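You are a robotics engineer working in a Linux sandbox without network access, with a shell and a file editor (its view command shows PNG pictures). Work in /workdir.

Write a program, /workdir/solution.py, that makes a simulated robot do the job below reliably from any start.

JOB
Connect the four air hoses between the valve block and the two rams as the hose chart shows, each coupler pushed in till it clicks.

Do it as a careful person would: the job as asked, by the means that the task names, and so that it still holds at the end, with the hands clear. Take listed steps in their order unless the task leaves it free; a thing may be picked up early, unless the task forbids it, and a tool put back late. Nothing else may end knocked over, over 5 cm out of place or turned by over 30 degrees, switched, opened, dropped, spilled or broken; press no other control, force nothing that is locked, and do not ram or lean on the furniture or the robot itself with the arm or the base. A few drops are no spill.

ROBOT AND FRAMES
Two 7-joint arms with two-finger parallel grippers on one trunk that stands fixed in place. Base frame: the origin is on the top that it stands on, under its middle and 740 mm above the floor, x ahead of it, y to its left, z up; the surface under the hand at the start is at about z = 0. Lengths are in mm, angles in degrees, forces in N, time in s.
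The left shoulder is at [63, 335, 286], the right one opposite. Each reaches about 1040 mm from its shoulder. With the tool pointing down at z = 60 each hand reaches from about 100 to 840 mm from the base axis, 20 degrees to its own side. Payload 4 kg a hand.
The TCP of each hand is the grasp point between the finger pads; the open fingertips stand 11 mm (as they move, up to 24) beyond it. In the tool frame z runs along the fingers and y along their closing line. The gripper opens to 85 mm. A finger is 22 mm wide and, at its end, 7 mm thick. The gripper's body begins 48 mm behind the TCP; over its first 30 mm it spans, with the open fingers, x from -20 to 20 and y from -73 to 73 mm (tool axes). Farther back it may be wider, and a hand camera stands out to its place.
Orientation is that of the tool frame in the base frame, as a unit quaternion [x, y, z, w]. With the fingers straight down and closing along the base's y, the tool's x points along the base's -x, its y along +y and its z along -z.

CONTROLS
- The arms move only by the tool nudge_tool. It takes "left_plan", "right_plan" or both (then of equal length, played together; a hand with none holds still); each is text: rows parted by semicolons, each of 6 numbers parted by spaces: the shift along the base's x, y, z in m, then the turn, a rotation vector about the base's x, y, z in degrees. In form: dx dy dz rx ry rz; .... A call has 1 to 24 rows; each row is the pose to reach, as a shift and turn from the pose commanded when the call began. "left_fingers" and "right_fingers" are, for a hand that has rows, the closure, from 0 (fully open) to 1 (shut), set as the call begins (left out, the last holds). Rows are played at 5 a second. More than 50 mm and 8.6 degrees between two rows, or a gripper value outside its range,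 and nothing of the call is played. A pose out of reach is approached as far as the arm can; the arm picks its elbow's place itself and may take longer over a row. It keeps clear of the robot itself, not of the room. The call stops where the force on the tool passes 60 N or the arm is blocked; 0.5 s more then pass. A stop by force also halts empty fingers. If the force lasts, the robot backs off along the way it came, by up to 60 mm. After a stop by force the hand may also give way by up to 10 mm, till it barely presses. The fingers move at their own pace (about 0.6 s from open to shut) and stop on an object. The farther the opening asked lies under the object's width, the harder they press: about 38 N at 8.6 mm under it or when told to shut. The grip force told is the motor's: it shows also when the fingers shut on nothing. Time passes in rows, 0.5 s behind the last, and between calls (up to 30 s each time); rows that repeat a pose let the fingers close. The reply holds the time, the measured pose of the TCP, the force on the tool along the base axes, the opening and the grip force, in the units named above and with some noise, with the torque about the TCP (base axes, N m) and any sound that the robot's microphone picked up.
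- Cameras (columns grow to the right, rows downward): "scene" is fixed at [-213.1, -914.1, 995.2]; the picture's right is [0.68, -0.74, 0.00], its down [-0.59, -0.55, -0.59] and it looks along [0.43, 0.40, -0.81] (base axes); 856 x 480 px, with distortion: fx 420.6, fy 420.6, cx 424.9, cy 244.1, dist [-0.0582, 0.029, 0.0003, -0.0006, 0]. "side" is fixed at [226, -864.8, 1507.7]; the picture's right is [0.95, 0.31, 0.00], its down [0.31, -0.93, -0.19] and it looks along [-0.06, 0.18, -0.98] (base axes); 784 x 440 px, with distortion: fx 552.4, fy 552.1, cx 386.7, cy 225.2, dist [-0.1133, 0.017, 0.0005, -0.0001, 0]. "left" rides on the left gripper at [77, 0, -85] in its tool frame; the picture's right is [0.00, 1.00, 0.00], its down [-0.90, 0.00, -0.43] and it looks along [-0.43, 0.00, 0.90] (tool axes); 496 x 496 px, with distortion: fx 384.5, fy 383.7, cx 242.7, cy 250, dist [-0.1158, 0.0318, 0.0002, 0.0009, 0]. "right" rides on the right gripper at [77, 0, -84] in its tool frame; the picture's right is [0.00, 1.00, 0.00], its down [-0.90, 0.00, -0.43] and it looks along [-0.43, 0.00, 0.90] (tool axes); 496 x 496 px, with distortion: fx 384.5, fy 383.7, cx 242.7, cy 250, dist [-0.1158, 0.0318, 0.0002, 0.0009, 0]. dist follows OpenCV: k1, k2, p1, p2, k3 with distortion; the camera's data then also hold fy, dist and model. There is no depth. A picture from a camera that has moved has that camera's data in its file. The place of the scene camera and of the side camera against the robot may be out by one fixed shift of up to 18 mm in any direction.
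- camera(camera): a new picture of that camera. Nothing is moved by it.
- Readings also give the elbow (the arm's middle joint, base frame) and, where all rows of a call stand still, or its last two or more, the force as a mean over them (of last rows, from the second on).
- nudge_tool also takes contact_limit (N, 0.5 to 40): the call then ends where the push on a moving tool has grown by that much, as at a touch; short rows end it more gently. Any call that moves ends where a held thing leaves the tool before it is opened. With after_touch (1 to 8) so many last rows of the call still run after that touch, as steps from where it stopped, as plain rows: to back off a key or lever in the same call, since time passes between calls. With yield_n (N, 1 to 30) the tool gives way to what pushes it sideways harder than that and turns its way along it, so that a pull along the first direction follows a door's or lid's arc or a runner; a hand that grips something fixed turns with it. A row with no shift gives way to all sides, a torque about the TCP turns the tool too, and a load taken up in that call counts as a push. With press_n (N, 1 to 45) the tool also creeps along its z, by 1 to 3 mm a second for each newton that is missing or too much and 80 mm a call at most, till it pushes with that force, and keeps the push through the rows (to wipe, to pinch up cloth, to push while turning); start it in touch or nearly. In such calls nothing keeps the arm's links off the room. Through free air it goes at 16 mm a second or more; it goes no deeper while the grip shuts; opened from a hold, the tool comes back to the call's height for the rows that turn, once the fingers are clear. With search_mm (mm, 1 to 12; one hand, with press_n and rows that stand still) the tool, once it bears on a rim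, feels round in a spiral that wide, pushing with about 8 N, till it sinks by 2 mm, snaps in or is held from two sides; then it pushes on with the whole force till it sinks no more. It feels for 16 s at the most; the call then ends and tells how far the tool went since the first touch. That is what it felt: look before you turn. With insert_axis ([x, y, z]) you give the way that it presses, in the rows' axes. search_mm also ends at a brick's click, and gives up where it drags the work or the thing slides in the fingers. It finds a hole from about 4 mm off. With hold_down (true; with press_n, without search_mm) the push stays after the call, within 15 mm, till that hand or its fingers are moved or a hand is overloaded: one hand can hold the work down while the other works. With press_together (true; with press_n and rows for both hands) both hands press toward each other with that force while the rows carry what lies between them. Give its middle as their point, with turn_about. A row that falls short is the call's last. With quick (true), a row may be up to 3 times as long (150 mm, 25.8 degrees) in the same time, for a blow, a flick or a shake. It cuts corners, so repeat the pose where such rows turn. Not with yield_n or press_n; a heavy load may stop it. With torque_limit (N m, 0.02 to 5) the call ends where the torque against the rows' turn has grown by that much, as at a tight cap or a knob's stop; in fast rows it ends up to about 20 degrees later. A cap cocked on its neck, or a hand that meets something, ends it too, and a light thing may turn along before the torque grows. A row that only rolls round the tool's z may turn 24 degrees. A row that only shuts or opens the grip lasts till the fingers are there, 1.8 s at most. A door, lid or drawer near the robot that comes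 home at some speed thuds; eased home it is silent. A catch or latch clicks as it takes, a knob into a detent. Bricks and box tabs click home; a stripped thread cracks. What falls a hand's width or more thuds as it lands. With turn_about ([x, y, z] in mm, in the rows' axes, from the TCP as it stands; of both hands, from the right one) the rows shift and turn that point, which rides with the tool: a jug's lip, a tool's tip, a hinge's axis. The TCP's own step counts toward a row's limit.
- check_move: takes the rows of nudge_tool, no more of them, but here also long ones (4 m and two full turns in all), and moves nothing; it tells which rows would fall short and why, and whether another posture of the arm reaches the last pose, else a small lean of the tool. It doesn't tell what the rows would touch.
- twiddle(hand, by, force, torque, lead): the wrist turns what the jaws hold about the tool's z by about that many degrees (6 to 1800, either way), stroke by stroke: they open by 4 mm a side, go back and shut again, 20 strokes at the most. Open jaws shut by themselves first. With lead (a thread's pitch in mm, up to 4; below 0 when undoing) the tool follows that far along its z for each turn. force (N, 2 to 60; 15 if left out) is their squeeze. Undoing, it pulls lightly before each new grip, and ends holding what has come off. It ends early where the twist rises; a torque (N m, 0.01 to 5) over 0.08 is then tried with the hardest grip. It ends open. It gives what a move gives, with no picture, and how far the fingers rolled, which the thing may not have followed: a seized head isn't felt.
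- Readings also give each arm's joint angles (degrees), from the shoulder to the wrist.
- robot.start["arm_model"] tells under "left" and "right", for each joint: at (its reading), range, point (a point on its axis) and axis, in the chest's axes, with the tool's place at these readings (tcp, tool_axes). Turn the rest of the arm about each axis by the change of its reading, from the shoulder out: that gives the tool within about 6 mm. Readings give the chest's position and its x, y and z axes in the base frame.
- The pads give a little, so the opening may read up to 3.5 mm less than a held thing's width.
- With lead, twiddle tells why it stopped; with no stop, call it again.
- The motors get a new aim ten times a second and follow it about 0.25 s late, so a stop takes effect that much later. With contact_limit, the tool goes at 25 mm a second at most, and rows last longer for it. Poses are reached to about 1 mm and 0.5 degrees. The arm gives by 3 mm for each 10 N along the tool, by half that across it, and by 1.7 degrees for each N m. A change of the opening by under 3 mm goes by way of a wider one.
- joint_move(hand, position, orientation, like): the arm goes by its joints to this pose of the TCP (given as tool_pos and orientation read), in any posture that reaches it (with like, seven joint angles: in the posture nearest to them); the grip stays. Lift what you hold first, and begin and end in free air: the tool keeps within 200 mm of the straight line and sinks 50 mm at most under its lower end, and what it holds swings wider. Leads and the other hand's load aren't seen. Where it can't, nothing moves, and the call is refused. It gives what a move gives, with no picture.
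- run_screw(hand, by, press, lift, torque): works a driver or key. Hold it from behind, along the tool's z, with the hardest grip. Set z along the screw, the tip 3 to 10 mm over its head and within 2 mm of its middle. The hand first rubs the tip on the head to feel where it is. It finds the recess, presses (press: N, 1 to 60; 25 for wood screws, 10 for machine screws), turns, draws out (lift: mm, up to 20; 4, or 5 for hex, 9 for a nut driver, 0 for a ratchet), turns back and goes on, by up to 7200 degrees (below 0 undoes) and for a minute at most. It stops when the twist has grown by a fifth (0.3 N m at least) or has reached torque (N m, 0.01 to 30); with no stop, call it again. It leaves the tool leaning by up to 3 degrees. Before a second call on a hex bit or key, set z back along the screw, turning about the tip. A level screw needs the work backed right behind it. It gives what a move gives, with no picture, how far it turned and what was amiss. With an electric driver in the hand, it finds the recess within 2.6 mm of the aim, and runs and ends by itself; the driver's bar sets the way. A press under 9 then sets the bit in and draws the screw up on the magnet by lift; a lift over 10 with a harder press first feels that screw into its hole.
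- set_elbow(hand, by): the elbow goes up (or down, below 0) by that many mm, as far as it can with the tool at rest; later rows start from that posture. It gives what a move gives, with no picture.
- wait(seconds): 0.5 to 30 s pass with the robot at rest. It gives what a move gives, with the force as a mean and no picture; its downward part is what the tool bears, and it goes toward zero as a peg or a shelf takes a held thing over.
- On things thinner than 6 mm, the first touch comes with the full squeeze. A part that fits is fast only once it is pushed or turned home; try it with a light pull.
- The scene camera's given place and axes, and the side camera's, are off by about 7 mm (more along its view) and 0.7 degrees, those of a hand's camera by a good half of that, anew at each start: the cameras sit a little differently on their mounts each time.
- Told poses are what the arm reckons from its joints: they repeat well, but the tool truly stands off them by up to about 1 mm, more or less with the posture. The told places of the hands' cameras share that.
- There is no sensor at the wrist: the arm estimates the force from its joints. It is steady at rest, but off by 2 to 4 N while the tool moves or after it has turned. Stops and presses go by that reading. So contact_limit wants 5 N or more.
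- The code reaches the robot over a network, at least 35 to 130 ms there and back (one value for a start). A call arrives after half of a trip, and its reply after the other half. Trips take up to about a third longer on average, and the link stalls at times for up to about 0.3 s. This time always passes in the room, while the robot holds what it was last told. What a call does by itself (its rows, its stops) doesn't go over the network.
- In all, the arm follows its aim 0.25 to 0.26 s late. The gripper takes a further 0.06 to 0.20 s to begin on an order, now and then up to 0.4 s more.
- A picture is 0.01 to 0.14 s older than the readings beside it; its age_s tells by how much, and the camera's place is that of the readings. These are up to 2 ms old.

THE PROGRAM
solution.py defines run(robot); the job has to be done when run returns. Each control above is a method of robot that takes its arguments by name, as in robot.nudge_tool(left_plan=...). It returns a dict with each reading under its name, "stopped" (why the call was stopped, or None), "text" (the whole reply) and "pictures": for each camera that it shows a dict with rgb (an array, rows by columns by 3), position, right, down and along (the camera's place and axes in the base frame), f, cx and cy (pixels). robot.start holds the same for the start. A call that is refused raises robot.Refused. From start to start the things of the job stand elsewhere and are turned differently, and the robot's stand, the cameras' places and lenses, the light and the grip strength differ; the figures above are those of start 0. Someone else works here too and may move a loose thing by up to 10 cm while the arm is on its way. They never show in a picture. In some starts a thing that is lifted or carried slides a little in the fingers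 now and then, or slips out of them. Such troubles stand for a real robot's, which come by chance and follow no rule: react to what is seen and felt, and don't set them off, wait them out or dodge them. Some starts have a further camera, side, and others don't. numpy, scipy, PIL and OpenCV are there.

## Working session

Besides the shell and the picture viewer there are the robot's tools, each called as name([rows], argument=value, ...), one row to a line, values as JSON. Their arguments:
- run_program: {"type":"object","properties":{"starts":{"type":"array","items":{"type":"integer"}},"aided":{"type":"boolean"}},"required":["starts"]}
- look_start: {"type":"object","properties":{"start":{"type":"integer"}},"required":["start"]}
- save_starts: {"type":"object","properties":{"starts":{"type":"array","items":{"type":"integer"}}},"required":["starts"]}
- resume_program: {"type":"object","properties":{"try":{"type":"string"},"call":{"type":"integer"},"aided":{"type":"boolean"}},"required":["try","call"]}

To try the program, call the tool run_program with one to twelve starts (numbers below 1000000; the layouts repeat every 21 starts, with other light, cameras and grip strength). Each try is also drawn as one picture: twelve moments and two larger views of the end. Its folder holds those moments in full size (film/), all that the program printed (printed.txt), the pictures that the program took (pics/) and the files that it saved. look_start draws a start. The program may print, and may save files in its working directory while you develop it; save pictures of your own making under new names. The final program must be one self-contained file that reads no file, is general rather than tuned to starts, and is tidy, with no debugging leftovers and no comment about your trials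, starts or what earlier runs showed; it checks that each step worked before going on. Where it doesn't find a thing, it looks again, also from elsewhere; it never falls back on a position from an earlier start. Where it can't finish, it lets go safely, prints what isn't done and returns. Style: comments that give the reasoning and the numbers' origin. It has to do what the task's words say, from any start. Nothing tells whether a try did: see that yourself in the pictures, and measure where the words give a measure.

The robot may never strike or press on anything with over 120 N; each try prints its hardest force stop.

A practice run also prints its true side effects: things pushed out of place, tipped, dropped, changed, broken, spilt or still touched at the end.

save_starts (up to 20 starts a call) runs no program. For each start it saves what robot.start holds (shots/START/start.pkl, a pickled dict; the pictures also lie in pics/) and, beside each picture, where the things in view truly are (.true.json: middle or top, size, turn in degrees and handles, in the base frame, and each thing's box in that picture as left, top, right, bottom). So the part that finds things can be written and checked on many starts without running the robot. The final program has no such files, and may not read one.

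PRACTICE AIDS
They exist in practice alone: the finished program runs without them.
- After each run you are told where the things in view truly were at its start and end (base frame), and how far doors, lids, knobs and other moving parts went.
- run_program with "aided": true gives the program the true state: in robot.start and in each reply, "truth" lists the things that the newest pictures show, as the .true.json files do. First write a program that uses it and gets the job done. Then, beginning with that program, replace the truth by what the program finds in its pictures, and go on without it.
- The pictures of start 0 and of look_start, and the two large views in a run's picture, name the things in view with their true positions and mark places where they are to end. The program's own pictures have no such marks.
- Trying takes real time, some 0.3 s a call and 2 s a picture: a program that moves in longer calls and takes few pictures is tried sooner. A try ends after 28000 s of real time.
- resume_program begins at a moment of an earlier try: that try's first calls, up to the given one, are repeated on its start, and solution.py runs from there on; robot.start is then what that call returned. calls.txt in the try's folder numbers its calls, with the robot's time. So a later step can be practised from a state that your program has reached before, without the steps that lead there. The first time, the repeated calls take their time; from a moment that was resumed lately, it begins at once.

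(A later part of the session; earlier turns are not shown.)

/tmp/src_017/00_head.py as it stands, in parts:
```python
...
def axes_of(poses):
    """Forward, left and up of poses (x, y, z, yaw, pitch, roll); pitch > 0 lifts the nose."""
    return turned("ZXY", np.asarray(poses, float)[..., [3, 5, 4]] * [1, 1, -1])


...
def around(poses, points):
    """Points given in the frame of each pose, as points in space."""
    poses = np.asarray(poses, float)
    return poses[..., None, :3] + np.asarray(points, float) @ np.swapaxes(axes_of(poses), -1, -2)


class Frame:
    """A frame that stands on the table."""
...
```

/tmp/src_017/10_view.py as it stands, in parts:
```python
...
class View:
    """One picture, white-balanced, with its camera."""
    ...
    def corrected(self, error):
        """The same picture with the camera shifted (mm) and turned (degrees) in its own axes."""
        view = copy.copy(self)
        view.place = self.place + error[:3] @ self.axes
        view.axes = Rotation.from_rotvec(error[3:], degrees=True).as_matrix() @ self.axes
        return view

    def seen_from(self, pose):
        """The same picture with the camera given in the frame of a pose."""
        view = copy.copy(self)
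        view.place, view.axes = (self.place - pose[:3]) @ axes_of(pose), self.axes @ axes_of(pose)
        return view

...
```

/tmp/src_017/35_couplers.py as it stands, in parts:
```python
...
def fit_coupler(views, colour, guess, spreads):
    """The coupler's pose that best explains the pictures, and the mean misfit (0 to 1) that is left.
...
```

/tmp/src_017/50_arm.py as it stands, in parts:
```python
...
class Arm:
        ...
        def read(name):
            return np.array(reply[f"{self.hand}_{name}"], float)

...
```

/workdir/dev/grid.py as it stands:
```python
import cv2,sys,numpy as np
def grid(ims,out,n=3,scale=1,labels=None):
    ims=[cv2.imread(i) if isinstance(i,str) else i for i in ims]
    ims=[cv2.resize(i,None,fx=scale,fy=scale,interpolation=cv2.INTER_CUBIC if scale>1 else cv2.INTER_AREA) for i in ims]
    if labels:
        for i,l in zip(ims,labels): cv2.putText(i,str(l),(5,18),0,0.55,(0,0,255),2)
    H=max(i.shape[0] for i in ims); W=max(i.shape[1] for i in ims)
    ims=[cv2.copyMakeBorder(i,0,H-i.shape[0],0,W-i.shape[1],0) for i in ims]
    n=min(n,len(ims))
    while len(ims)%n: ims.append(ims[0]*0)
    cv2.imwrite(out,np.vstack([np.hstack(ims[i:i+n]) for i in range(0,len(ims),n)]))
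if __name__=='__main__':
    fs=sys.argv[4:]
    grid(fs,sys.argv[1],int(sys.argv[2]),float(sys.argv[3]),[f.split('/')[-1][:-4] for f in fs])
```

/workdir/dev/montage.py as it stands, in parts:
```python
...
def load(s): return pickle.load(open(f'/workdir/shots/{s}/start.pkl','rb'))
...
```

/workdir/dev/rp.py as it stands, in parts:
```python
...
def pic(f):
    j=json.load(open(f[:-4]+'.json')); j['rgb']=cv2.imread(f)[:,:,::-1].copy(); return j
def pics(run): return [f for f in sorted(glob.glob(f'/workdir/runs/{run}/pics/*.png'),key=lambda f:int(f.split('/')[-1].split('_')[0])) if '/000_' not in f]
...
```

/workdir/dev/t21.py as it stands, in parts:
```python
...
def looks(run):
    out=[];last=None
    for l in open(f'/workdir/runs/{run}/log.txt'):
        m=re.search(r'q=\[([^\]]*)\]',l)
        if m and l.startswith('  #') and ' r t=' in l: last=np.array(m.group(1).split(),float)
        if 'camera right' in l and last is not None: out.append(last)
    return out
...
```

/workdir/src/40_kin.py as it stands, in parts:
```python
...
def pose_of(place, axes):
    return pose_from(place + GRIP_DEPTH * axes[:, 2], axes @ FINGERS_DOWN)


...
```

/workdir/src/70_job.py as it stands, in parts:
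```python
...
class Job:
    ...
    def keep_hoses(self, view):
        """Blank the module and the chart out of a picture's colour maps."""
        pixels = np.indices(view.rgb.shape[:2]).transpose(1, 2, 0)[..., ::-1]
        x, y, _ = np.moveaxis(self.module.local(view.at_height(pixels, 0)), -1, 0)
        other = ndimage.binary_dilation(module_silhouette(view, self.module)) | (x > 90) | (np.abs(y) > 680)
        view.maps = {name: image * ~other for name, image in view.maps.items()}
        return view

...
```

```bash
cd /workdir && grep -v '^   ' runs/019_start57/log.txt | grep -v 'camera' | awk '!/^  #/ || /stopped|pop|thud|REFUSED|reach/' | sed -n 3,200p | grep -v '^held' | cut -c1-190
```

```text
measured [351.6 162.7   8.   37.   -0.    0. ] guess [349.4 161.7   8.   37.1   0.    0. ]
taken 0 2 0 [ 0.  0.  0. -0. -0.  0.] way yaws [-98. -98. -98. -98. -98. -55. -55. -55. -55. -55.   0.   0.   0.   0.] top 407.0
pull 0.05303103747749162 2.4569786963562827 2.6870043687453635 {'snap'}
blue hose: it did not click in
measured [306.8 307.1  17.  135.1 -10.1   0. ] guess [305.9 306.6  40.  135.1  -0.    0. ]
taken 0 2 0 [ -1.9  -0.    0.1   0.  -14.    0. ] way yaws [ -0.   0.   0.   0.   0. -55. -55. -55. -55. -55.   0.   0.   0.   0.] top 407.0
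  #55 nudge l t=136 real=3.1/255 p=[309.9 304.5  99.9] F=[ 0.6  1.4 -2.1] w=0.0 q=[-12  19 -25 135  20  32  16] dq=0 stopped in row 5 (left hand): the held thing left the tool; the commanded
blue hose: it is not in the fingers
measured [445.9 131.2   8.  241.9  -0.    0. ] guess [446.1 132.5   8.  242.2   0.    0. ]
taken 0 0 -33 [ 0.  0.  0. -0. -0.  0.] way yaws [107. 107. 107. 107. 107.  55.  55.  55.  55.  55.   0.   0.   0.   0.] top 466.0
  #84 nudge l t=207 real=4.2/394 p=[189.6 176.   54.2] F=[-1.7 -1.2 -6.8] w=15.7 q=[ 89  36   2 139  41  35 -82] dq=0  heard: pop
pull -0.5469888939795973 -0.315880198034345 0.3556463112298307 {'snap', 'pop'}
green hose: it did not click in
measured None guess [189.7 190.2  40.  135.1  -0.    0. ]
green hose: it is not where it was seen
measured [124.   21.9   8.  231.8  -0.    0. ] guess [122.6  22.2   8.  226.7   0.    0. ]
taken 0 7 0 [ 0.  0.  0. -0. -0.  0.] way yaws [ 92.  97.  97.  97.  97. -55. -55. -55. -55. -55.   0.   0.   0.   0.] top 427.0
pull -1.040669382435501 6.87232008315852 10.749172291431643 {'snap'}
yellow hose: connected to nozzle ram B
measured [540.8 176.9   8.  254.2  -0.    0. ] guess [539.6 177.3   8.  257.6   0.    0. ]
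taken 0 5 0 [ 0.  0.  0. -0. -0.  0.] way yaws [122. 119. 119. 119.  48.   0.   0.   0.   0.] top 110.0
pull -1.2007538420607595 1.7840289623706358 2.4043061556705463 {'snap'}
yellow hose: it did not click in
measured [399.7 404.1   8.  134.5  -0.    0. ] guess [401.3 402.2  40.  135.1  -0.    0. ]
measured None guess [399.7 404.1   8.  134.5  -0.    0. ]
yellow hose: it is not where it was seen
measured [400.  404.2   8.  134.6  -0.    0. ] guess [401.3 402.2  40.  135.1  -0.    0. ]
measured None guess [400.  404.2   8.  134.6  -0.    0. ]
yellow hose: it is not where it was seen
measured [674.3 162.2  11.7 303.   -3.6   0. ] guess [672.2 163.    8.  303.7   0.    0. ]
taken 0 3 0 [ 0.   0.  -0.9 -0.   5.   0. ] way yaws [169. 168. 168. 168. 168.  55.  55.  55.  55.   0.   0.   0.   0.] top 427.0
  #203 nudge l t=540 real=4.6/859 p=[336.7 339.1  60.1] F=[ 0.5 -2.2  1.6] w=16.0 q=[ -5  24   4 141 -28  13  80] dq=0 stopped in row 1 (left hand): the force on the tool changed by as much 
pull 2.188188873565846 8.791750215596197 16.048500706092074 {'snap'}
orange hose: connected to valve 2
measured [399.9 404.1   8.  134.6  -0.    0. ] guess [401.3 402.2  40.  135.1  -0.    0. ]
measured None guess [399.9 404.1   8.  134.6  -0.    0. ]
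yellow hose: it is not where it was seen
measured [687.5 327.    8.   20.9  -0.    0. ] guess [683.4 327.6   8.   20.4   0.    0. ]
taken 0 6 0 [ 0.  0.  0. -0. -0.  0.] way yaws [-115. -114. -114. -114.  -46.    0.    0.    0.    0.] top 110.0
pull -0.41795355410068696 5.997535799963249 8.696903645584088 {'snap'}
orange hose: connected to nozzle ram A
measured [399.8 403.9   8.  134.2  -0.    0. ] guess [401.3 402.2  40.  135.1  -0.    0. ]
measured None guess [399.8 403.9   8.  134.2  -0.    0. ]
yellow hose: it is not where it was seen
measured [399.8 404.    8.  134.4  -0.    0. ] guess [401.3 402.2  40.  135.1  -0.    0. ]
measured [399.2 407.2  -1.9 135.4 -12.6   0. ] guess [399.8 404.    8.  134.4  -0.    0. ]
yellow hose: it cannot be reached
measured [ 577.1  394.5    8.  -101.     0.     0. ] guess [ 572.8  395.8    8.  -107.1    0.     0. ]
taken 0 None 0 [ 0.  0.  0. -0. -0.  0.] way yaws [118. 124. 124. 124. 127. 130. 130. 130. 130.] top 97.0
  #319 joint l t=901 real=5.1/1353 p=[540.  285.2 113.6] F=[-0.6  1.8 -1.1] w=4.8 q=[ -18   42  -39   94 -149  -55   64] dq=2  heard: pop
yellow hose: shifted for a better grip
  seat 3 0.04 -0.2
  seat 6 0.05 -0.6
  seat 7 0.28 4.4
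  seat 7 0.29 6.0
measured None guess [517.5 518.6  40.  135.1  -0.    0. ]
yellow hose: it is not where it was seen
measured [574.7 418.5   8.   86.9  -0.    0. ] guess [574.6 419.1   8.   89.    0.    0. ]
taken 0 7 0 [ 0.  0.  0. -0. -0.  0.] way yaws [-46. -48. -48. -48. -48. -55. -55. -55. -55. -55.   0.   0.   0.   0.] top 427.0
  #359 joint l t=980 real=4.8/1456 p=[499.9 386.2 458. ] F=[ 2.2  1.1 -0.7] w=0.0 q=[ -9  19  -3  56   1 104 101] dq=3 stopped (left hand): the held thing left the tool; the commanded pose i
yellow hose: a move was stopped (stopped (left hand): the held thing left the tool; the commanded pose is now the measured one)
measured [626.3 500.3   8.   84.9  -0.    0. ] guess [625.2 501.9   8.   87.    0.    0. ]
taken 0 7 0 [ 0.  0.  0. -0. -0.  0.] way yaws [-48. -50. -50. -50. -50. -55. -55. -55. -55. -55.   0.   0.   0.   0.] top 427.0
  #385 joint l t=1037 real=1.8/1535 p=[517.2 249.4 422.6] F=[ 0.6 -0.3  2. ] w=0.0 q=[  8  22  -2  58   1 100  89] dq=30 stopped (left hand): the held thing left the tool; the commanded pose
yellow hose: a move was stopped (stopped (left hand): the held thing left the tool; the commanded pose is now the measured one)
measured [349.1 -25.7   8.  253.9  -0.    0. ] guess [349.7 -22.9   8.  254.2   0.    0. ]
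taken 0 2 0 [ 0.  0.  0. -0. -0.  0.] way yaws [119. 119. 119. 119. 119.  55.  55.  55.  55.  55.   0.   0.   0.   0.] top 407.0
  #409 joint l t=1086 real=5.8/1597 p=[349.5 -25.9 279.4] F=[-0.2  1.1 -1.3] w=15.7 q=[  51   22    1   84    0   74 -124] dq=1  heard: pop
pull -0.006567108809918571 2.206119018770931 4.807746199003451 {'thud', 'snap', 'pop'}
blue hose: it did not click in
  seat 3 0.04 -0.2
  seat 6 0.05 -0.1
measured [306.  306.2  26.8 133.7 -11.    0. ] guess [305.9 306.6  40.  135.1  -0.    0. ]
blue hose: it cannot be reached
measured [636.8 240.8   8.    8.7  -0.    0. ] guess [637.4 241.7   8.    8.9   0.    0. ]
taken 0 2 0 [ 0.  0.  0. -0. -0.  0.] way yaws [-126. -126. -126. -126. -126. -126.  -55.  -55.  -55.  -55.    0.    0.    0.    0.] top 407.0
  #450 joint l t=1164 real=5.2/1735 p=[502.6 241.3 421.3] F=[-1.  -0.4 -1.5] w=0.0 q=[ -5  21 -26  62   9  99 153] dq=1 stopped (left hand): the held thing left the tool; the commanded pose 
  #453 nudge l t=1172 real=5.8/1745 p=[636.5 241.   33.1] F=[0.  0.4 1.3] w=0.0 q=[ -3  56 -23  74  23  54 147] dq=0 stopped in row 3 (left hand): the force on the tool changed by as much as
blue hose: a move was stopped (stopped (left hand): the held thing left the tool; the commanded pose is now the measured one)
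measured [636.9 211.6   8.   -0.7   0.    0. ] guess [638.  213.2   8.   -1.1   0.    0. ]
taken 0 2 0 [ 0.  0.  0. -0. -0.  0.] way yaws [-136. -136. -136. -136. -136. -136.  -55.  -55.  -55.  -55.    0.    0.    0.    0.] top 407.0
  #473 joint l t=1215 real=4.0/1809 p=[493.6 220.5 424.4] F=[-0.2 -1.  -0.5] w=16.0 q=[ -7  22 -36  61  13 100 156] dq=1  heard: pop
  #481 nudge l t=1232 real=4.9/1853 p=[313.3 300.2  57.8] F=[-0.9 -2.2 -0.4] w=16.0 q=[ -7  24 -13 143  17  11  23] dq=0 stopped in row 1 (left hand): the force on the tool changed by as muc
blue hose: it did not find its port
  seat 3 0.04 -0.3
  seat 6 0.06 -0.1
measured [383.4 247.7   8.  112.8  -0.    0. ] guess [383.5 248.6   8.  112.2   0.    0. ]
taken 0 2 0 [ 0.  0.  0. -0. -0.  0.] way yaws [-23. -22. -22. -22. -22. -55. -55. -55. -55. -55.   0.   0.   0.   0.] top 407.0
pull -0.13764129714508744 1.815762049616236 3.8898792068620045 {'thud', 'snap'}
blue hose: it did not click in
measured [307.2 306.9  17.1 135.3  -9.    0. ] guess [305.9 306.6  40.  135.1  -0.    0. ]
taken 0 2 0 [ -1.9  -0.   -0.1   0.  -14.    0. ] way yaws [  0.   0.   0.   0.   0. -55. -55. -55. -55. -55.   0.   0.   0.   0.] top 407.0
  #532 nudge l t=1347 real=4.4/2086 p=[312.1 303.4 100.8] F=[-0.7 -0.6 -2.1] w=0.0 q=[-10  19 -24 134  20  33  14] dq=0 stopped in row 5 (left hand): the held thing left the tool; the comman
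blue hose: it is not in the fingers
measured [387.2 -26.4   8.  263.1  -0.    0. ] guess [386.8 -24.2   8.  263.6   0.    0. ]
taken 0 2 0 [ 0.  0.  0. -0. -0.  0.] way yaws [129. 128. 128. 128. 128. 128.  55.  55.  55.  55.   0.   0.   0.   0.] top 407.0
  #551 joint l t=1387 real=6.2/2150 p=[377.6 -15.5 303.8] F=[-0.8  1.8  0.7] w=15.7 q=[  40   23  -11   78    4   79 -134] dq=2  heard: pop
  #560 nudge l t=1409 real=11.0/2222 p=[313.5 299.5  57.1] F=[ 2. -1.  0.] w=16.0 q=[-22  28 -32 142  48  15  -9] dq=0 stopped in row 1 (left hand): the force on the tool changed by as much 
  #562 nudge l t=1414 real=16.7/2242 p=[305.4 307.3  48. ] F=[ 0.2 -1.9  1.1] w=16.0 q=[-22  28 -27 145  51  11  -9] dq=0 stopped in row 2 (left hand): the force on the tool passed its limit
  #566 nudge l t=1420 real=1.6/2259 p=[304.  307.1  49. ] F=[ 16.4 -28.9  -7.8] w=16.0 q=[-48  64 -86 144  80  64 -46] dq=0  left hand out of reach, approached as far as the arm can: row 1 (
pull 0.02242627171265814 -0.13791773327206827 -0.21104928342626628 {'thud', 'pop'}
blue hose: it did not click in
  seat 3 0.04 -0.2
  seat 6 0.05 -0.2
measured [642.3 256.    8.   17.4  -0.    0. ] guess [643.5 258.1   8.   16.9   0.    0. ]
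taken 0 2 0 [ 0.  0.  0. -0. -0.  0.] way yaws [-118. -118. -118. -118. -118.  -55.  -55.  -55.  -55.  -55.    0.    0.    0.    0.] top 407.0
Traceback (most recent call last):
  File "solution.py", line 8, in run
  File "/workdir/dev/sol.py", line 1648, in run
  File "/workdir/dev/sol.py", line 1624, in connect_all
  File "/workdir/dev/sol.py", line 1585, in handle
  File "/workdir/dev/sol.py", line 1513, in see_hold
  File "/workdir/dev/sol.py", line 869, in look
  File "/workdir/dev/spy.py", line 11, in call
RuntimeError: dev guard: too many calls or too long
```

```bash
cd /workdir && for r in '19[89]|20[0-7]' '47[6-9]|48[0-6]' '55[5-9]|56[0-9]|57[0-2]'; do awk "/^  #($r) /{p=1} /^  #/ && !/^  #($r) /{p=0} p" runs/019_start57/log.txt | sed 's/real=[^ ]* //' | cut -c1-330; echo; done
```

```text
  #198 joint l t=530 p=[450.4 311.9 242.5] F=[1.6 0.8 1.4] w=16.0 q=[ 20  12  20 106  -4  58  -9] dq=3  
  #199 joint l t=534 p=[369.7 314.5 131.4] F=[ 2.5 -2.   0. ] w=16.0 q=[ 15  14  19 130 -15  33  53] dq=2  
  #200 joint l t=536 p=[360.1 315.4 118.2] F=[ 1.4 -0.5  0.7] w=16.0 q=[ 12  15  16 132 -16  30  61] dq=4  
  #201 camera left 1.1s
held [ 0.   0.  -0.9 -0.   5.   0. ] -> [-1.5 -0.1 -0.9 -0.   5.1  0. ] 0.028119311270897434
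  #202 nudge l t=537 p=[350.9 324.9  58. ] F=[0.6 1.6 2.1] w=16.0 q=[  3  25   8 138 -27  16  75] dq=0  
  #203 nudge l t=540 p=[336.7 339.1  60.1] F=[ 0.5 -2.2  1.6] w=16.0 q=[ -5  24   4 141 -28  13  80] dq=0 stopped in row 1 (left hand): the force on the tool changed by as much as was asked; the commanded pose now lies on the row's line, as far along as the tool got heard: snap | stopped in row 1 (left hand): the force on the to
  #204 nudge l t=541 p=[338.4 337.8  58.4] F=[-9.4 13.3 10.5] w=16.0 q=[  4  25  11 139 -25  17  74] dq=0  
pull 2.188188873565846 8.791750215596197 16.048500706092074 {'snap'}
  #205 nudge l t=542 p=[337.5 338.5  59.3] F=[ 10.7 -17.9   4.8] w=16.0 q=[ -2  24   6 140 -27  14  78] dq=0  
  #206 nudge l t=544 p=[337.1 338.8  55.8] F=[ 2.4 -2.9  1.3] w=26.9 q=[  0  25   8 140 -26  14  76] dq=0  
  #207 nudge l t=545 p=[332.9 344.1 125.6] F=[ 1.6 -0.8 -0.8] w=26.9 q=[  9  12  18 136 -13  31  65] dq=0  
orange hose: connected to valve 2

  #476 joint l t=1224 p=[330.  176.6 240.6] F=[ 3.4 -2.6 -1.4] w=16.0 q=[ -8   8 -41 113   6  61  64] dq=2  
  #477 joint l t=1226 p=[331.8 254.7 149.8] F=[ 1.8 -2.  -3.1] w=16.0 q=[ -7  13 -26 128   9  41  40] dq=1  
  #478 joint l t=1228 p=[330.4 282.8 116.8] F=[ 1.2 -4.  -2.1] w=16.0 q=[ -6  16 -19 132  10  33  25] dq=1  
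  #479 camera left 1.3s
held [ 0.  0.  0. -0. -0.  0.] -> [-1.8 -0.  -0.3 -0.1  3.1  0. ] 0.03902956264630911
  #480 nudge l t=1230 p=[319.8 293.3  57.9] F=[ 4.3 -1.1 -2.9] w=16.0 q=[ -4  25 -13 141  16  13  23] dq=0  
  #481 nudge l t=1232 p=[313.3 300.2  57.8] F=[-0.9 -2.2 -0.4] w=16.0 q=[ -7  24 -13 143  17  11  23] dq=0 stopped in row 1 (left hand): the force on the tool changed by as much as was asked; the commanded pose now lies on the row's line, as far along as the tool got stopped in row 1 (left hand): the force on the tool changed by
  #482 nudge l t=1232 p=[316.8 295.4  56.7] F=[ 0.4 -1.7  1.8] w=16.0 q=[ -5  25 -13 141  16  13  22] dq=0  
  #483 nudge l t=1250 p=[313.3 301.2  62.9] F=[ 2.3 -9.2 -0.1] w=16.0 q=[ -7  23 -14 142  16  14  24] dq=0  the left tool went since the first touch: [0.9, 1.0, 6.1]
blue hose: it did not find its port
  #484 nudge l t=1254 p=[374.1 240.1  62.7] F=[0.9 0.1 1.7] w=16.0 q=[  4  28 -14 129  14  22  16] dq=0  
  #485 nudge l t=1256 p=[374.3 240.2  43.1] F=[-0.2 -1.   1.2] w=16.0 q=[  6  31 -11 130  15  18  15] dq=0  
  #486 nudge l t=1257 p=[374.2 240.5  42.1] F=[ 0.9 -1.9 -1. ] w=26.9 q=[  6  31 -11 130  15  17  15] dq=0  

  #555 joint l t=1397 p=[575.8 307.6 402.7] F=[ 0.7  1.5 -0.2] w=16.0 q=[ -1  30  -8  49   4 101 -15] dq=1  
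  #556 joint l t=1401 p=[421.  280.3 222.2] F=[ 0.5  1.6 -0.3] w=16.0 q=[ -6  14 -18 108   5  59 -23] dq=4  
  #557 joint l t=1404 p=[330.3 282.7 116.8] F=[0.4 2.5 1. ] w=16.0 q=[ -8  16 -21 133  10  32  24] dq=1  
  #558 camera left 2.1s
held [ 0.  0.  0. -0. -0.  0.] -> [-2.1  0.   0.1 -0.1  3.4  0. ] 0.031214674158376494
  #559 nudge l t=1406 p=[319.6 292.6  57.2] F=[ 0.4  2.5 -0.6] w=16.0 q=[ -5  25 -14 141  17  13  21] dq=0  
  #560 nudge l t=1409 p=[313.5 299.5  57.1] F=[ 2. -1.  0.] w=16.0 q=[-22  28 -32 142  48  15  -9] dq=0 stopped in row 1 (left hand): the force on the tool changed by as much as was asked; the commanded pose now lies on the row's line, as far along as the tool got stopped in row 1 (left hand): the force on the tool changed by as
  #561 nudge l t=1410 p=[315.7 296.6  56.9] F=[ 0.5  0.6 -0.7] w=16.0 q=[-18  28 -32 141  47  18 -11] dq=0  
  #562 nudge l t=1414 p=[305.4 307.3  48. ] F=[ 0.2 -1.9  1.1] w=16.0 q=[-22  28 -27 145  51  11  -9] dq=0 stopped in row 2 (left hand): the force on the tool passed its limit at 60 N (the readings are from after the stop); the commanded pose is now the measured one left hand out of reach, approached as far as the arm can: row 2
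  #563 nudge l t=1418 p=[304.6 307.4  48.9] F=[ 17.8 -28.8  -6.7] w=15.7 q=[-49  65 -86 144  81  64 -49] dq=0  stops so far: 1, the hardest at 60 N
  #564 nudge l t=1419 p=[305.1 308.   48.7] F=[ 16.6 -29.   -7.1] w=15.7 q=[-48  64 -86 144  80  64 -51] dq=0  stops so far: 1, the hardest at 60 N
  #565 nudge l t=1420 p=[304.  307.1  49. ] F=[ 16.9 -29.9  -7.9] w=16.0 q=[-48  64 -86 144  80  64 -46] dq=0  stops so far: 1, the hardest at 60 N
  #566 nudge l t=1420 p=[304.  307.1  49. ] F=[ 16.4 -28.9  -7.8] w=16.0 q=[-48  64 -86 144  80  64 -46] dq=0  left hand out of reach, approached as far as the arm can: row 1 (row 1: joint 4 at its end (1 is at the shoulder); short by 2.0 mm and 5.0 degrees) | stops so far: 1, the hardest at 60 N
  #567 nudge l t=1422 p=[304.1 306.6  47.8] F=[ 16.6 -26.8  -4.4] w=16.0 q=[-42  64 -83 139  74  67 -44] dq=0  stops so far: 1, the hardest at 60 N
  #568 nudge l t=1424 p=[312.7 301.5  47. ] F=[-0.6 -0.9  0.2] w=16.0 q=[-42  64 -83 139  76  66 -44] dq=0  stops so far: 1, the hardest at 60 N
pull 0.02242627171265814 -0.13791773327206827 -0.21104928342626628 {'thud', 'pop'}
  #569 nudge l t=1425 p=[304.9 305.6  48.6] F=[  6.2 -14.8  -0.7] w=16.0 q=[-44  63 -84 141  76  65 -44] dq=0  stops so far: 1, the hardest at 60 N
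  #570 nudge l t=1426 p=[306.  307.   47.9] F=[-0.5  0.3 -0.4] w=26.9 q=[-44  64 -84 140  76  66 -44] dq=0  stops so far: 1, the hardest at 60 N
  #571 nudge l t=1428 p=[303.2 310.6 117.2] F=[2.4 0.2 0.7] w=26.9 q=[-51  56 -97 136  60  71 -34] dq=0  stops so far: 1, the hardest at 60 N
blue hose: it did not click in
  #572 nudge l t=1429 p=[303.  310.5 117.3] F=[2.1 0.7 0.9] w=85.1 q=[-51  56 -97 136  60  71 -34] dq=0  stops so far: 1, the hardest at 60 N
```

```bash
cd /workdir && cat dev/rp.py && python3 - <<'EOF'
import sys,pickle,re; sys.path.insert(0,'dev')
import rp,numpy as np
run='019_start57'
cams=[int(re.match(r'  #(\d+)',l).group(1)) for l in open(f'runs/{run}/log.txt') if re.match(r'  #\d+ camera',l)]
P=rp.pics(run); print(len(P),len(cams))
fs=[]
for n in (479,558,201):
    f=P[cams.index(n)]; fs.append(f); print(n,f)
    for o in pickle.load(open(f'runs/{run}/truth_{n:03d}.pkl','rb')):
        if 'coupler' in o['name'] and o['centre'][2]>60: print('   ',o)
open('/tmp/fs','w').write(' '.join(f if f.endswith('.png') else f+'.png' for f in fs))
EOF
python3 dev/grid.py tmp_a.png 3 1.1 $(cat /tmp/fs)
```

```text
import json,glob,cv2,pickle,numpy as np
def pic(f):
    j=json.load(open(f[:-4]+'.json')); j['rgb']=cv2.imread(f)[:,:,::-1].copy(); return j
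def pics(run): return [f for f in sorted(glob.glob(f'/workdir/runs/{run}/pics/*.png'),key=lambda f:int(f.split('/')[-1].split('_')[0])) if '/000_' not in f]
def truths(run): return [pickle.load(open(f,'rb')) for f in sorted(glob.glob(f'/workdir/runs/{run}/truth_*.pkl'))]
152 152
479 /workdir/runs/019_start57/pics/528_left.png
    {'name': 'blue coupler', 'centre': [323.0, 289.0, 100.0], 'size': [16.0, 16.0, 47.0], 'yaw': -7.0, 'tilt': 121, 'foot_top_z': [80.0, 121.0]}
558 /workdir/runs/019_start57/pics/610_left.png
    {'name': 'blue coupler', 'centre': [324.0, 288.0, 101.0], 'size': [16.0, 16.0, 47.0], 'yaw': 94.0, 'tilt': 103, 'foot_top_z': [86.0, 115.0]}
201 /workdir/runs/019_start57/pics/235_left.png
    {'name': 'orange coupler', 'centre': [354.0, 321.0, 97.0], 'size': [16.0, 16.0, 47.0], 'yaw': 162.0, 'tilt': 94, 'foot_top_z': [88.0, 107.0]}
```

View /workdir/tmp_a.png

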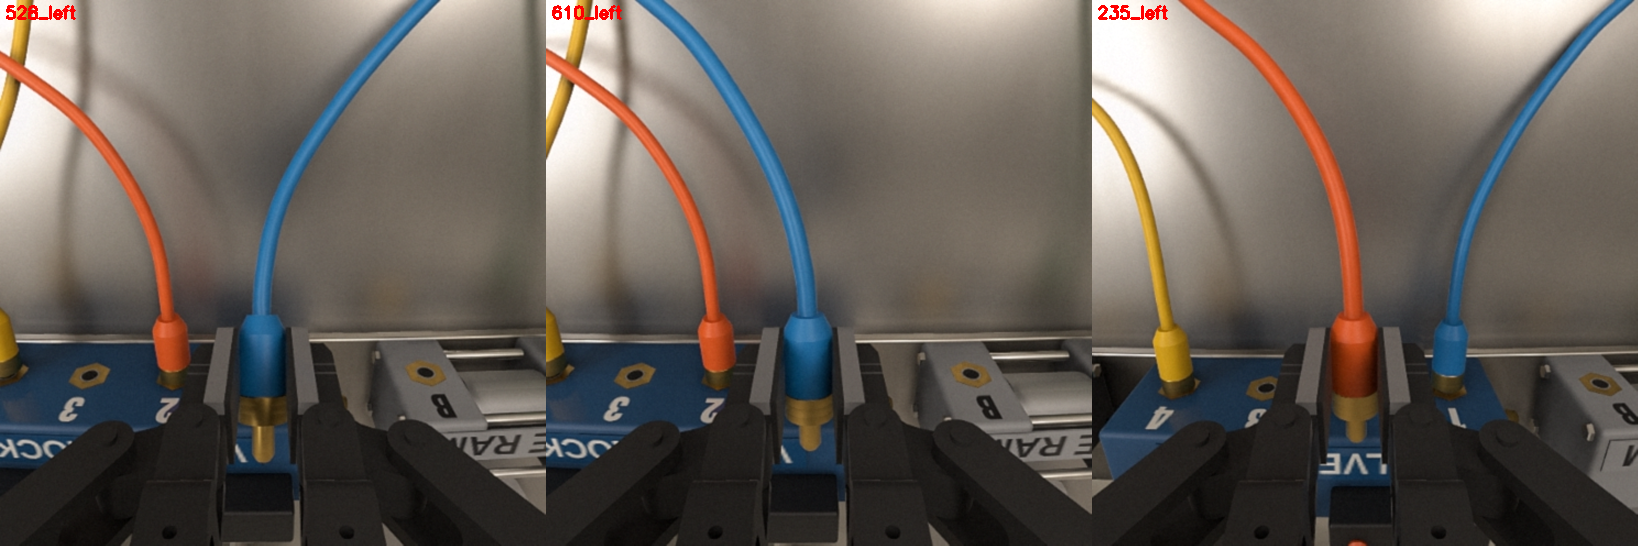

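```bash
cd /workdir && cat > dev/cases.py <<'EOF'
"""Recorded pictures of a run with what the log says about them."""
import sys,pickle,re,glob,os; sys.path.insert(0,'/workdir/dev')
import rp,numpy as np,sol
from sol import *
def nums(s): return np.array(re.findall(r'-?\d+\.?\d*(?:e-?\d+)?',s),float)
class Run_:
    def __init__(s,run):
        s.run=run; s.L=open(f'/workdir/runs/{run}/log.txt').read().splitlines()
        s.cams=[int(re.match(r'  #(\d+)',l).group(1)) for l in s.L if re.match(r'  #\d+ camera',l)]
        s.P=rp.pics(run)
        mod=[l for l in s.L if l.startswith('[')][-1]
        a=nums(mod.split('[(')[0]); s.module=Frame(a[0],a[1],a[3]); s.err=a[4:10]
    def view(s,n): return View(rp.pic(s.P[s.cams.index(n)])).corrected(s.err)
    def truth(s,n): return pickle.load(open(f'/workdir/runs/{s.run}/truth_{n:03d}.pkl','rb'))
    def before(s,i,k):
        return [int(re.match(r'  #(\d+)',l).group(1)) for l in s.L[:i] if re.match(r'  #\d+ camera',l)][-k:]
    def colour_after(s,i):
        return next((l.split()[0] for l in s.L[i:] if ' hose: ' in l),None)
    def blank(s,view):
        j=Job.__new__(Job); j.module=s.module; return j.keep_hoses(view)
def hand_pose(view_raw):
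    """The hand's pose from the (uncorrected) camera's."""
    j=np.array([[0,1,0],[-0.90,0,-0.43],[-0.43,0,0.90]],float); u,_,vt=np.linalg.svd(j); j=u@vt
    tool=view_raw.axes.T@j
    return tool
EOF
cat > dev/t25.py <<'EOF'
from cases import *
np.set_printoptions(precision=1,suppress=True,linewidth=200)
for run in sorted(glob.glob('/workdir/runs/019_*')):
    R=Run_(os.path.basename(run))
    for i,l in enumerate(R.L):
        if l.startswith('measured') and 'guess' in l:
            g=nums(l.split('guess')[1])
            if g[2]!=40: continue
            ns=R.before(i,2); c=R.colour_after(i); views=[R.blank(R.view(n)) for n in ns]
            T=[o for o in R.truth(ns[1]) if o['name']==c+' coupler']
            T=min(T,key=lambda o:np.linalg.norm(np.array(o['centre'])-g[:3])) if T else None
            out=[]
            for vs in (views,[R.view(n) for n in ns]):
                pose,mis=fit_coupler([v.seen_from(g) for v in vs],c,np.zeros(6),[10,0.3,0.3,1,1])
                out.append((pose[:5],round(mis,3)))
            print(R.run[-2:],ns,c,'true',T and ((np.array(T['centre'])-g[:3])@axes_of(g)-[8.5,0,0],T['tilt']),*out)
EOF
cd dev && python3 t25.py
```

```text
48 [48, 50] yellow true (array([-0.4, -0.3,  0. ]), 91) (array([-0.8,  0.3, -0.8,  0.2, -1.6]), 0.126) (array([ 1.4,  0.1,  0.1, -0.4, -0.6]), 0.065)
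48 [89, 91] blue true (array([ 0.3, -0.3,  0. ]), 90) (array([-1. , -0.4, -0.7,  0.1, -1.6]), 0.115) (array([ 0.6, -0.5,  0.4,  0.5,  0. ]), 0.067)
48 [124, 126] blue true (array([0.3, 0.4, 0. ]), 91) (array([-7.4, -0.2, -0.6,  0.8, -1.6]), 0.129) (array([ 0.4, -0.2, -0. ,  0.5, -0.5]), 0.033)
48 [196, 198] blue true (array([0.3, 0.4, 0. ]), 91) (array([-7.4, -0.1, -0.7,  0.8, -1.7]), 0.13) (array([ 0.5, -0.2,  0. ,  0.6, -0.5]), 0.032)
48 [313, 315] yellow true (array([-0.4, -0.3,  0. ]), 90) (array([-0.4, -0. , -0.8,  0.3, -1.7]), 0.126) (array([ 1.4, -0.1, -0. ,  0. , -0.7]), 0.06)
48 [330, 332] yellow true (array([-0.4, -0.3,  0. ]), 89) (array([-0.7, -0.5, -0.8,  1.1, -1.6]), 0.126) (array([ 1.4, -0.6,  0.1,  0.7, -0.6]), 0.062)
48 [361, 363] blue true (array([-5.3,  0.4,  0. ]), 91) (array([-7.5, -0.2, -0.6,  0.6, -1.9]), 0.105) (array([-4.4, -0.3, -0.1,  0.6, -0.5]), 0.035)
48 [397, 399] green true (array([-0.4,  0. ,  0. ]), 90) (array([-0.3,  0.1, -0.8,  0.2, -1.8]), 0.112) (array([ 0.9,  0. ,  0.1, -0.1, -0.2]), 0.037)
48 [623, 625] yellow true (array([-0.4, -0.3,  0. ]), 91) (array([-0.4, -0.9, -0.8,  1.2, -1.6]), 0.123) (array([ 1.3, -0.9, -0. ,  1.1, -0.6]), 0.061)
53 [48, 50] yellow true (array([-0.1, -0.3,  0. ]), 90) (array([-1.9,  0.6, -0.8, -0.5, -1.5]), 0.116) (array([ 0.4,  0.7,  0.3, -0.8, -0.5]), 0.085)
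53 [98, 100] orange true (array([-0.1,  0.2,  0. ]), 91) (array([-1.4,  0.1, -0.7, -0.3, -1.5]), 0.108) (array([ 0.5,  0.1,  0.4, -0.3, -0.3]), 0.037)
53 [139, 141] green true (array([-0.1,  0.2,  0. ]), 90) (array([-1.1,  0.2, -0.9, -0.1, -1.5]), 0.108) (array([ 0.2,  0.2,  0.4, -0.2,  0.1]), 0.037)
53 [467, 469] yellow true (array([-1.1, -0.3,  0. ]), 90) (array([-2.2,  0.7, -0.8, -0.6, -1.4]), 0.118) (array([ 0.2,  0.8,  0.3, -0.9, -0.3]), 0.081)
53 [540, 542] blue true (array([ 0.9, -0.8,  0. ]), 90) (array([-1.9, -0.2, -0.7,  0. , -1.4]), 0.107) (array([-0. , -0.2,  0.6,  0.5,  0.2]), 0.066)
54 [50, 52] orange true (array([1.3, 0.3, 0. ]), 90) (array([-0.8, -0.1, -0.6,  0.2, -2.4]), 0.119) (array([ 0.8, -0.1,  0.4, -0. , -1.4]), 0.04)
54 [86, 88] blue true (array([1.5, 0.6, 0. ]), 90) (array([-0.6, -0.3, -0.8, -0. , -1.7]), 0.114) (array([ 0.6, -0.3,  0.3,  0.1, -0.1]), 0.069)
54 [157, 159] blue true (array([1.5, 0.6, 0. ]), 90) (array([-0.7, -0.2, -0.7, -0. , -1.7]), 0.114) (array([ 0.6, -0.2,  0.5,  0.1,  0.2]), 0.068)
54 [218, 220] yellow true (array([1.3, 1.3, 0. ]), 90) (array([ 0.2,  0.1, -0.9,  0. , -1.8]), 0.123) (array([ 1.7,  0.1,  0. , -0.1, -0.6]), 0.056)
54 [236, 238] yellow true (array([-2.3,  0.6,  0. ]), 90) (array([-2.9, -0.1, -0.9,  0.4, -1.7]), 0.112) (array([-1.4, -0.1,  0. ,  0.1, -0.5]), 0.053)
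54 [376, 378] green true (array([1. , 0.8, 0. ]), 90) (array([-8.4,  0.3, -0.9, -0.7, -2. ]), 0.164) (array([ 1.4,  0.5, -0.2, -0.5, -0.5]), 0.033)
57 [48, 50] blue true (array([0.9, 0.3, 0. ]), 90) (array([-0.8, -0.5, -0.8, -0.2, -1.8]), 0.121) (array([ 0.8, -0.5, -0. ,  0. , -0.3]), 0.072)
57 [91, 93] green true (array([0.3, 0.6, 0. ]), 90) (array([-9.5,  0.7, -0.9, -0.5, -2.1]), 0.172) (array([ 0.6,  0.8, -0.6, -0.3, -0.4]), 0.036)
57 [152, 154] yellow true (array([0.8, 1. , 0. ]), 90) (array([ 0.1, -0.1, -0.9,  0.2, -1.7]), 0.129) (array([ 1.7, -0.1, -0. , -0.2, -0.6]), 0.061)
57 [169, 171] yellow true (array([0.8, 1. , 0. ]), 90) (array([ 0.2, -0.2, -0.8,  0.3, -1.6]), 0.129) (array([ 1.7, -0.3, -0. , -0.1, -0.6]), 0.059)
57 [216, 218] yellow true (array([0.8, 1. , 0. ]), 90) (array([ 0. , -0.1, -0.9,  0.2, -1.7]), 0.127) (array([ 1.6, -0.2, -0. , -0.2, -0.6]), 0.06)
57 [259, 261] yellow true (array([0.8, 1. , 0. ]), 90) (array([ 0. , -0.1, -0.9,  0.4, -1.7]), 0.129) (array([ 1.6, -0.2, -0.1, -0.2, -0.6]), 0.062)
57 [278, 280] yellow true (array([0.8, 1. , 0. ]), 90) (array([ 0.1, -0. , -0.9,  0.3, -1.8]), 0.127) (array([ 1.6, -0.1, -0.1, -0.2, -0.6]), 0.061)
57 [339, 341] yellow true (array([-115.3,   25.7,  -32. ]), 90) (array([-14.7,   0.2,  -0.6,   0. ,  -0.3]), 0.273) (array([-9.2,  0.2, -0.8,  0.1,  1. ]), 0.282)
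57 [430, 432] blue true (array([0.9, 0.3, 0. ]), 90) (array([-1.2, -0.4, -0.6,  0.2, -2.3]), 0.124) (array([ 0.5, -0.4,  0.2,  0.4, -0.9]), 0.069)
57 [525, 527] blue true (array([0.9, 0.3, 0. ]), 90) (array([-1.2, -0.6, -0.7, -0.2, -1.5]), 0.121) (array([ 0.6, -0.6,  0.1,  0.1, -0.3]), 0.074)
```

```bash
cd /workdir && cat > dev/t26.py <<'EOF'
"""Collect the see_hold cases with their truth."""
from cases import *
np.set_printoptions(precision=1,suppress=True,linewidth=200)
out=[]
for run in sorted(glob.glob('/workdir/runs/019_*')+glob.glob('/workdir/runs/017_*')):
    R=Run_(os.path.basename(run))
    for i,l in enumerate(R.L):
        if not l.startswith('held'): continue
        n=R.before(i,1)[0]; c=R.colour_after(i)
        if c is None: continue
        f=R.P[R.cams.index(n)]; hand=f[:-4].split('_')[-1]
        raw=View(rp.pic(f)); first=View(rp.pic(f'{run}/pics/000_{hand}.png'))
        tool=raw.axes.T@first.axes@FINGERS_DOWN
        p=nums(re.search(r'p=\[([^\]]*)\]',next(x for x in R.L[i::-1] if ' p=[' in x)).group(1))
        pose=pose_of(p,tool)
        held=nums(l.split('->')[0]); got=nums(l.split('->')[1])
        T=min([o for o in R.truth(n) if o['name']==c+' coupler'],key=lambda o:np.linalg.norm(np.array(o['centre'])-pose[:3]))
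        v=R.view(n).seen_from(pose); v.maps
        out.append((R.run,n,c,v,held,got,pose,T))
pickle.dump(out,open('/tmp/holds.pkl','wb'))
print(len(out))
for run,n,c,v,held,got,pose,T in out:
    est=axes_of(pose)@axes_of(got[:6])[:,0]
    e=np.degrees(np.arcsin(est[2])); t=abs(T['tilt']-90)
    if abs(abs(e)-t)>2.5: print(run,n,c,'est pitch',round(e,1),'true tilt',T['tilt'],'held',held,got[:6])
EOF
cd dev && python3 t26.py
```

```text
134
017_start42 158 green est pitch 1.4 true tilt 94 held [ 0.  0.  0. -0. -0.  0.] [ 0.  -0.  -0.3 -0.1  1.4  0. ]
017_start48 122 yellow est pitch -2.9 true tilt 80 held [ 0.  0.  0. -0. -0.  0.] [ 2.1  0.   0.1 -0.2 -3.   0. ]
017_start48 215 green est pitch 1.9 true tilt 98 held [-1.   0.  -0.4 -0.  -7.   0. ] [-3.6  0.  -0.9 -0.2 -5.3  0. ]
017_start53 156 blue est pitch 2.6 true tilt 98 held [ 0.  0.  0. -0. -0.  0.] [ 1.4 -0.   0.4 -0.1  2.6  0. ]
017_start53 218 green est pitch 1.2 true tilt 94 held [ 0.  0.  0. -0. -0.  0.] [ 0.4 -0.1 -0.  -0.1  1.2  0. ]
017_start57 243 green est pitch 1.1 true tilt 94 held [-1.   0.  -0.5 -0.  -7.   0. ] [-2.1  0.  -0.9 -0.2 -6.   0. ]
017_start60 44 yellow est pitch 1.1 true tilt 94 held [ 0.  0.  0. -0. -0.  0.] [ 0.4 -0.  -0.1 -0.   1.   0. ]
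017_start60 192 blue est pitch 1.8 true tilt 95 held [ 0.   0.  -0.2 -0.   5.   0. ] [ 1.3  0.  -0.4 -0.   6.8  0. ]
017_start61 44 yellow est pitch 0.6 true tilt 94 held [ 0.  0.  0. -0. -0.  0.] [-0.2 -0.  -0.3 -0.1  0.4  0. ]
017_start61 220 green est pitch 2.9 true tilt 100 held [ 0.  0.  0. -0. -0.  0.] [-0.1 -0.  -0.1 -0.1  2.9  0. ]
019_start48 39 yellow est pitch 0.2 true tilt 93 held [ 0.  0.  0. -0. -0.  0.] [ 0.3  0.  -0.2 -0.1  0.2  0. ]
019_start48 114 blue est pitch 2.0 true tilt 96 held [ 0.  0.  0. -0. -0.  0.] [ 0.8 -0.  -0.1  0.1  1.9  0. ]
019_start48 157 blue est pitch -0.9 true tilt 137 held [ 0.  0.  0. -0. -0.  0.] [-16.1   0.   -1.6   0.   -0.7   0. ]
019_start48 518 green est pitch -3.1 true tilt 178 held [ 0.  0.  0. -0. -0.  0.] [-12.9  -0.   -2.1   0.   -3.2   0. ]
019_start48 579 green est pitch 2.1 true tilt 102 held [ 0.   0.  -0.9 -0.  -0.   0. ] [ 1.   0.  -1.5 -0.2  2.   0. ]
019_start53 204 green est pitch 0.1 true tilt 123 held [ 0.  0.  0. -0. -0.  0.] [-12.7   0.   -1.6  -0.1   0.2   0. ]
019_start53 418 orange est pitch 4.9 true tilt 104 held [ 0.  0.  0. -0. -0.  0.] [ 0.4 -0.   1.1 -0.2  5.1  0. ]
019_start53 452 orange est pitch 3.1 true tilt 98 held [ 0.  0.  0. -0. -0.  0.] [ 0.4 -0.1  1.  -0.2  3.   0. ]
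019_start54 119 blue est pitch 0.2 true tilt 122 held [ 0.  0.  0. -0. -0.  0.] [-11.9  -0.1  -1.2  -0.    0.2   0. ]
019_start54 246 yellow est pitch -5.3 true tilt 51 held [-1.  0. -0.  0. -7.  0.] [-19.3  -0.   -1.5   0.  -11.9   0. ]
019_start57 201 orange est pitch 0.1 true tilt 94 held [ 0.   0.  -0.9 -0.   5.   0. ] [-1.5 -0.1 -0.9 -0.   5.1  0. ]
019_start57 479 blue est pitch 3.2 true tilt 121 held [ 0.  0.  0. -0. -0.  0.] [-1.8 -0.  -0.3 -0.1  3.1  0. ]
019_start57 558 blue est pitch 3.1 true tilt 103 held [ 0.  0.  0. -0. -0.  0.] [-2.1  0.   0.1 -0.1  3.4  0. ]
```

```bash
cd /workdir && cat > dev/t27.py <<'EOF'
from cases import *
np.set_printoptions(precision=1,suppress=True,linewidth=220)
H=pickle.load(open('/tmp/holds.pkl','rb'))
from multiprocessing import Pool
SP=[[3,.05,.5,.3,2],[3,.05,.5,.3,5],[3,.05,.5,.3,15],[2,.05,.25,.3,8],[1,.05,.25,.3,15]]
def one(k):
    run,n,c,v,held,got,pose,T=H[k]; r=[]
    for sp in SP:
        p,m=fit_coupler([v],c,held,sp); r.append((p,m))
    return r
with Pool(2) as pool: Rs=pool.map(one,range(len(H)))
pickle.dump(Rs,open('/tmp/holdfits.pkl','wb'))
rows=[]
for (run,n,c,v,held,got,pose,T),r in zip(H,Rs):
    t=abs(T['tilt']-90)
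    es=[np.degrees(np.arcsin((axes_of(pose)@axes_of(p)[:,0])[2])) for p,m in r]
    dz=[around(pose,around(p,[[8.5,0,0]]))[0][2]-T['centre'][2] for p,m in r]
    rows.append((t,es,dz))
    if t>5 or max(abs(abs(e)-t) for e in es)>4: print(run[-2:],n,c,t,np.array(es),np.array([p[0]-held[0] for p,m in r]),np.array(dz),np.array([m*100 for p,m in r]))
ok=[r for r in rows if r[0]<15]
print('rms pitch',np.sqrt(np.mean([(np.abs(es)-t)**2 for t,es,dz in ok],0)))
print('dz mean/sd',np.mean([dz for t,es,dz in ok],0),np.std([dz for t,es,dz in ok],0))
print('true tilts',np.bincount([int(r[0]) for r in ok]))
EOF
cd dev && time python3 t27.py
```

```text
42 98 orange 6 [3.5 7.1 8.1 8.  8.3] [0.3 0.4 0.4 0.7 0.6] [0.3 0.8 0.9 0.5 0.6] [3.1 2.7 2.7 2.8 2.8]
48 122 yellow 10 [-3.  -5.7 -6.6 -6.1 -6.2] [2.1 2.1 2.1 2.2 2. ] [-1.2 -1.5 -1.5 -1.6 -1.6] [4.7 4.3 4.3 4.3 4.3]
48 215 green 8 [1.8 4.  4.8 3.8 4.1] [-2.5 -2.6 -2.5 -2.8 -2.7] [-0.3 -0.1  0.   0.2  0.2] [4.1 3.8 3.7 3.8 3.9]
53 156 blue 8 [2.6 4.9 5.7 5.7 5.9] [1.3 1.3 1.4 1.5 1.4] [0.4 0.6 0.7 0.5 0.6] [2.6 2.4 2.3 2.4 2.4]
61 220 green 10 [2.8 7.  8.2 7.8 8. ] [-0.1 -0.   0.  -0.2 -0.1] [-0.8 -0.3 -0.2 -0.  -0. ] [3.6 3.1 3.  3.1 3. ]
48 114 blue 6 [2.  4.1 4.4 4.  4.3] [1.  1.  1.  0.9 0.8] [0.1 0.3 0.3 0.4 0.5] [2.7 2.5 2.5 2.5 2.5]
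48 157 blue 47 [ -1.3 -13.1 -26.4 -14.7 -37.3] [-16.1 -15.4 -15.5 -16.   -5.7] [ 2.1  0.4 -1.1  1.4 -1.8] [ 9.   8.7  8.2  9.5 24.9]
48 518 green 88 [-3.1 24.7 62.8 60.1 89.4] [-12.7 -12.9  -8.2  -9.2   3. ] [ 5.9 10.  15.  15.5 17.1] [19.6 17.3 11.6 12.4  1. ]
48 579 green 12 [2.2 6.4 9.6 6.2 7. ] [1.2 1.3 1.4 0.9 0.8] [-1.4 -0.9 -0.6 -0.5 -0.3] [4.4 4.  3.8 4.  4. ]
53 204 green 33 [  0.4   7.8  35.5  22.9 -32.2] [-12.8 -12.9 -10.8 -12.7  -7.7] [ 0.6  1.8  5.6  5.  -2.8] [6.6 6.6 5.6 6.2 6.4]
53 418 orange 14 [ 4.9 11.2 13.9 13.6 14.1] [0.6 0.7 0.7 1.1 1. ] [-0.3  0.5  0.9  0.3  0.4] [3.6 2.8 2.6 2.8 2.8]
53 452 orange 8 [3.  5.3 6.1 6.5 6.8] [0.5 0.6 0.6 1.  1. ] [1.  1.2 1.3 0.8 0.9] [3.7 3.4 3.4 3.4 3.4]
54 119 blue 32 [ 0.1  5.3 20.1 16.1 20.1] [-11.8 -12.1 -11.8 -12.6  -0.4] [1.2 2.2 4.3 4.4 5.2] [5.8 5.9 5.2 5.5 2. ]
54 246 yellow 39 [ -5.4 -18.2  27.8  13.3  30.7] [-18.2 -16.5  -3.   -4.   -0.4] [11.8 10.1 19.4 17.5 20.3] [11.5 10.5  1.8  2.4  2.2]
57 479 blue 31 [ 3.2 11.2 22.  21.1 22. ] [-1.7 -1.4 -1.5 -1.6 -1.6] [-0.   0.9  2.6  2.7  2.8] [4.1 3.5 3.  3.  2.9]
57 558 blue 13 [ 3.2  8.8 11.2 10.3 11.2] [-2.  -1.9 -1.8 -1.8 -1.7] [-0.5  0.1  0.4  0.3  0.4] [3.1 2.5 2.2 2.3 2.3]
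rms pitch [2.3 1.5 1.4 1.6 1.5]
dz mean/sd [-0.1 -0.1 -0.1 -0.1 -0.1] [0.7 0.7 0.8 0.7 0.7]
true tilts [77 18  3  9  9  2  2  0  3  0  2  0  1  1  1]
real	7m54.300s
user	3m51.373s
sys	3m42.293s
```

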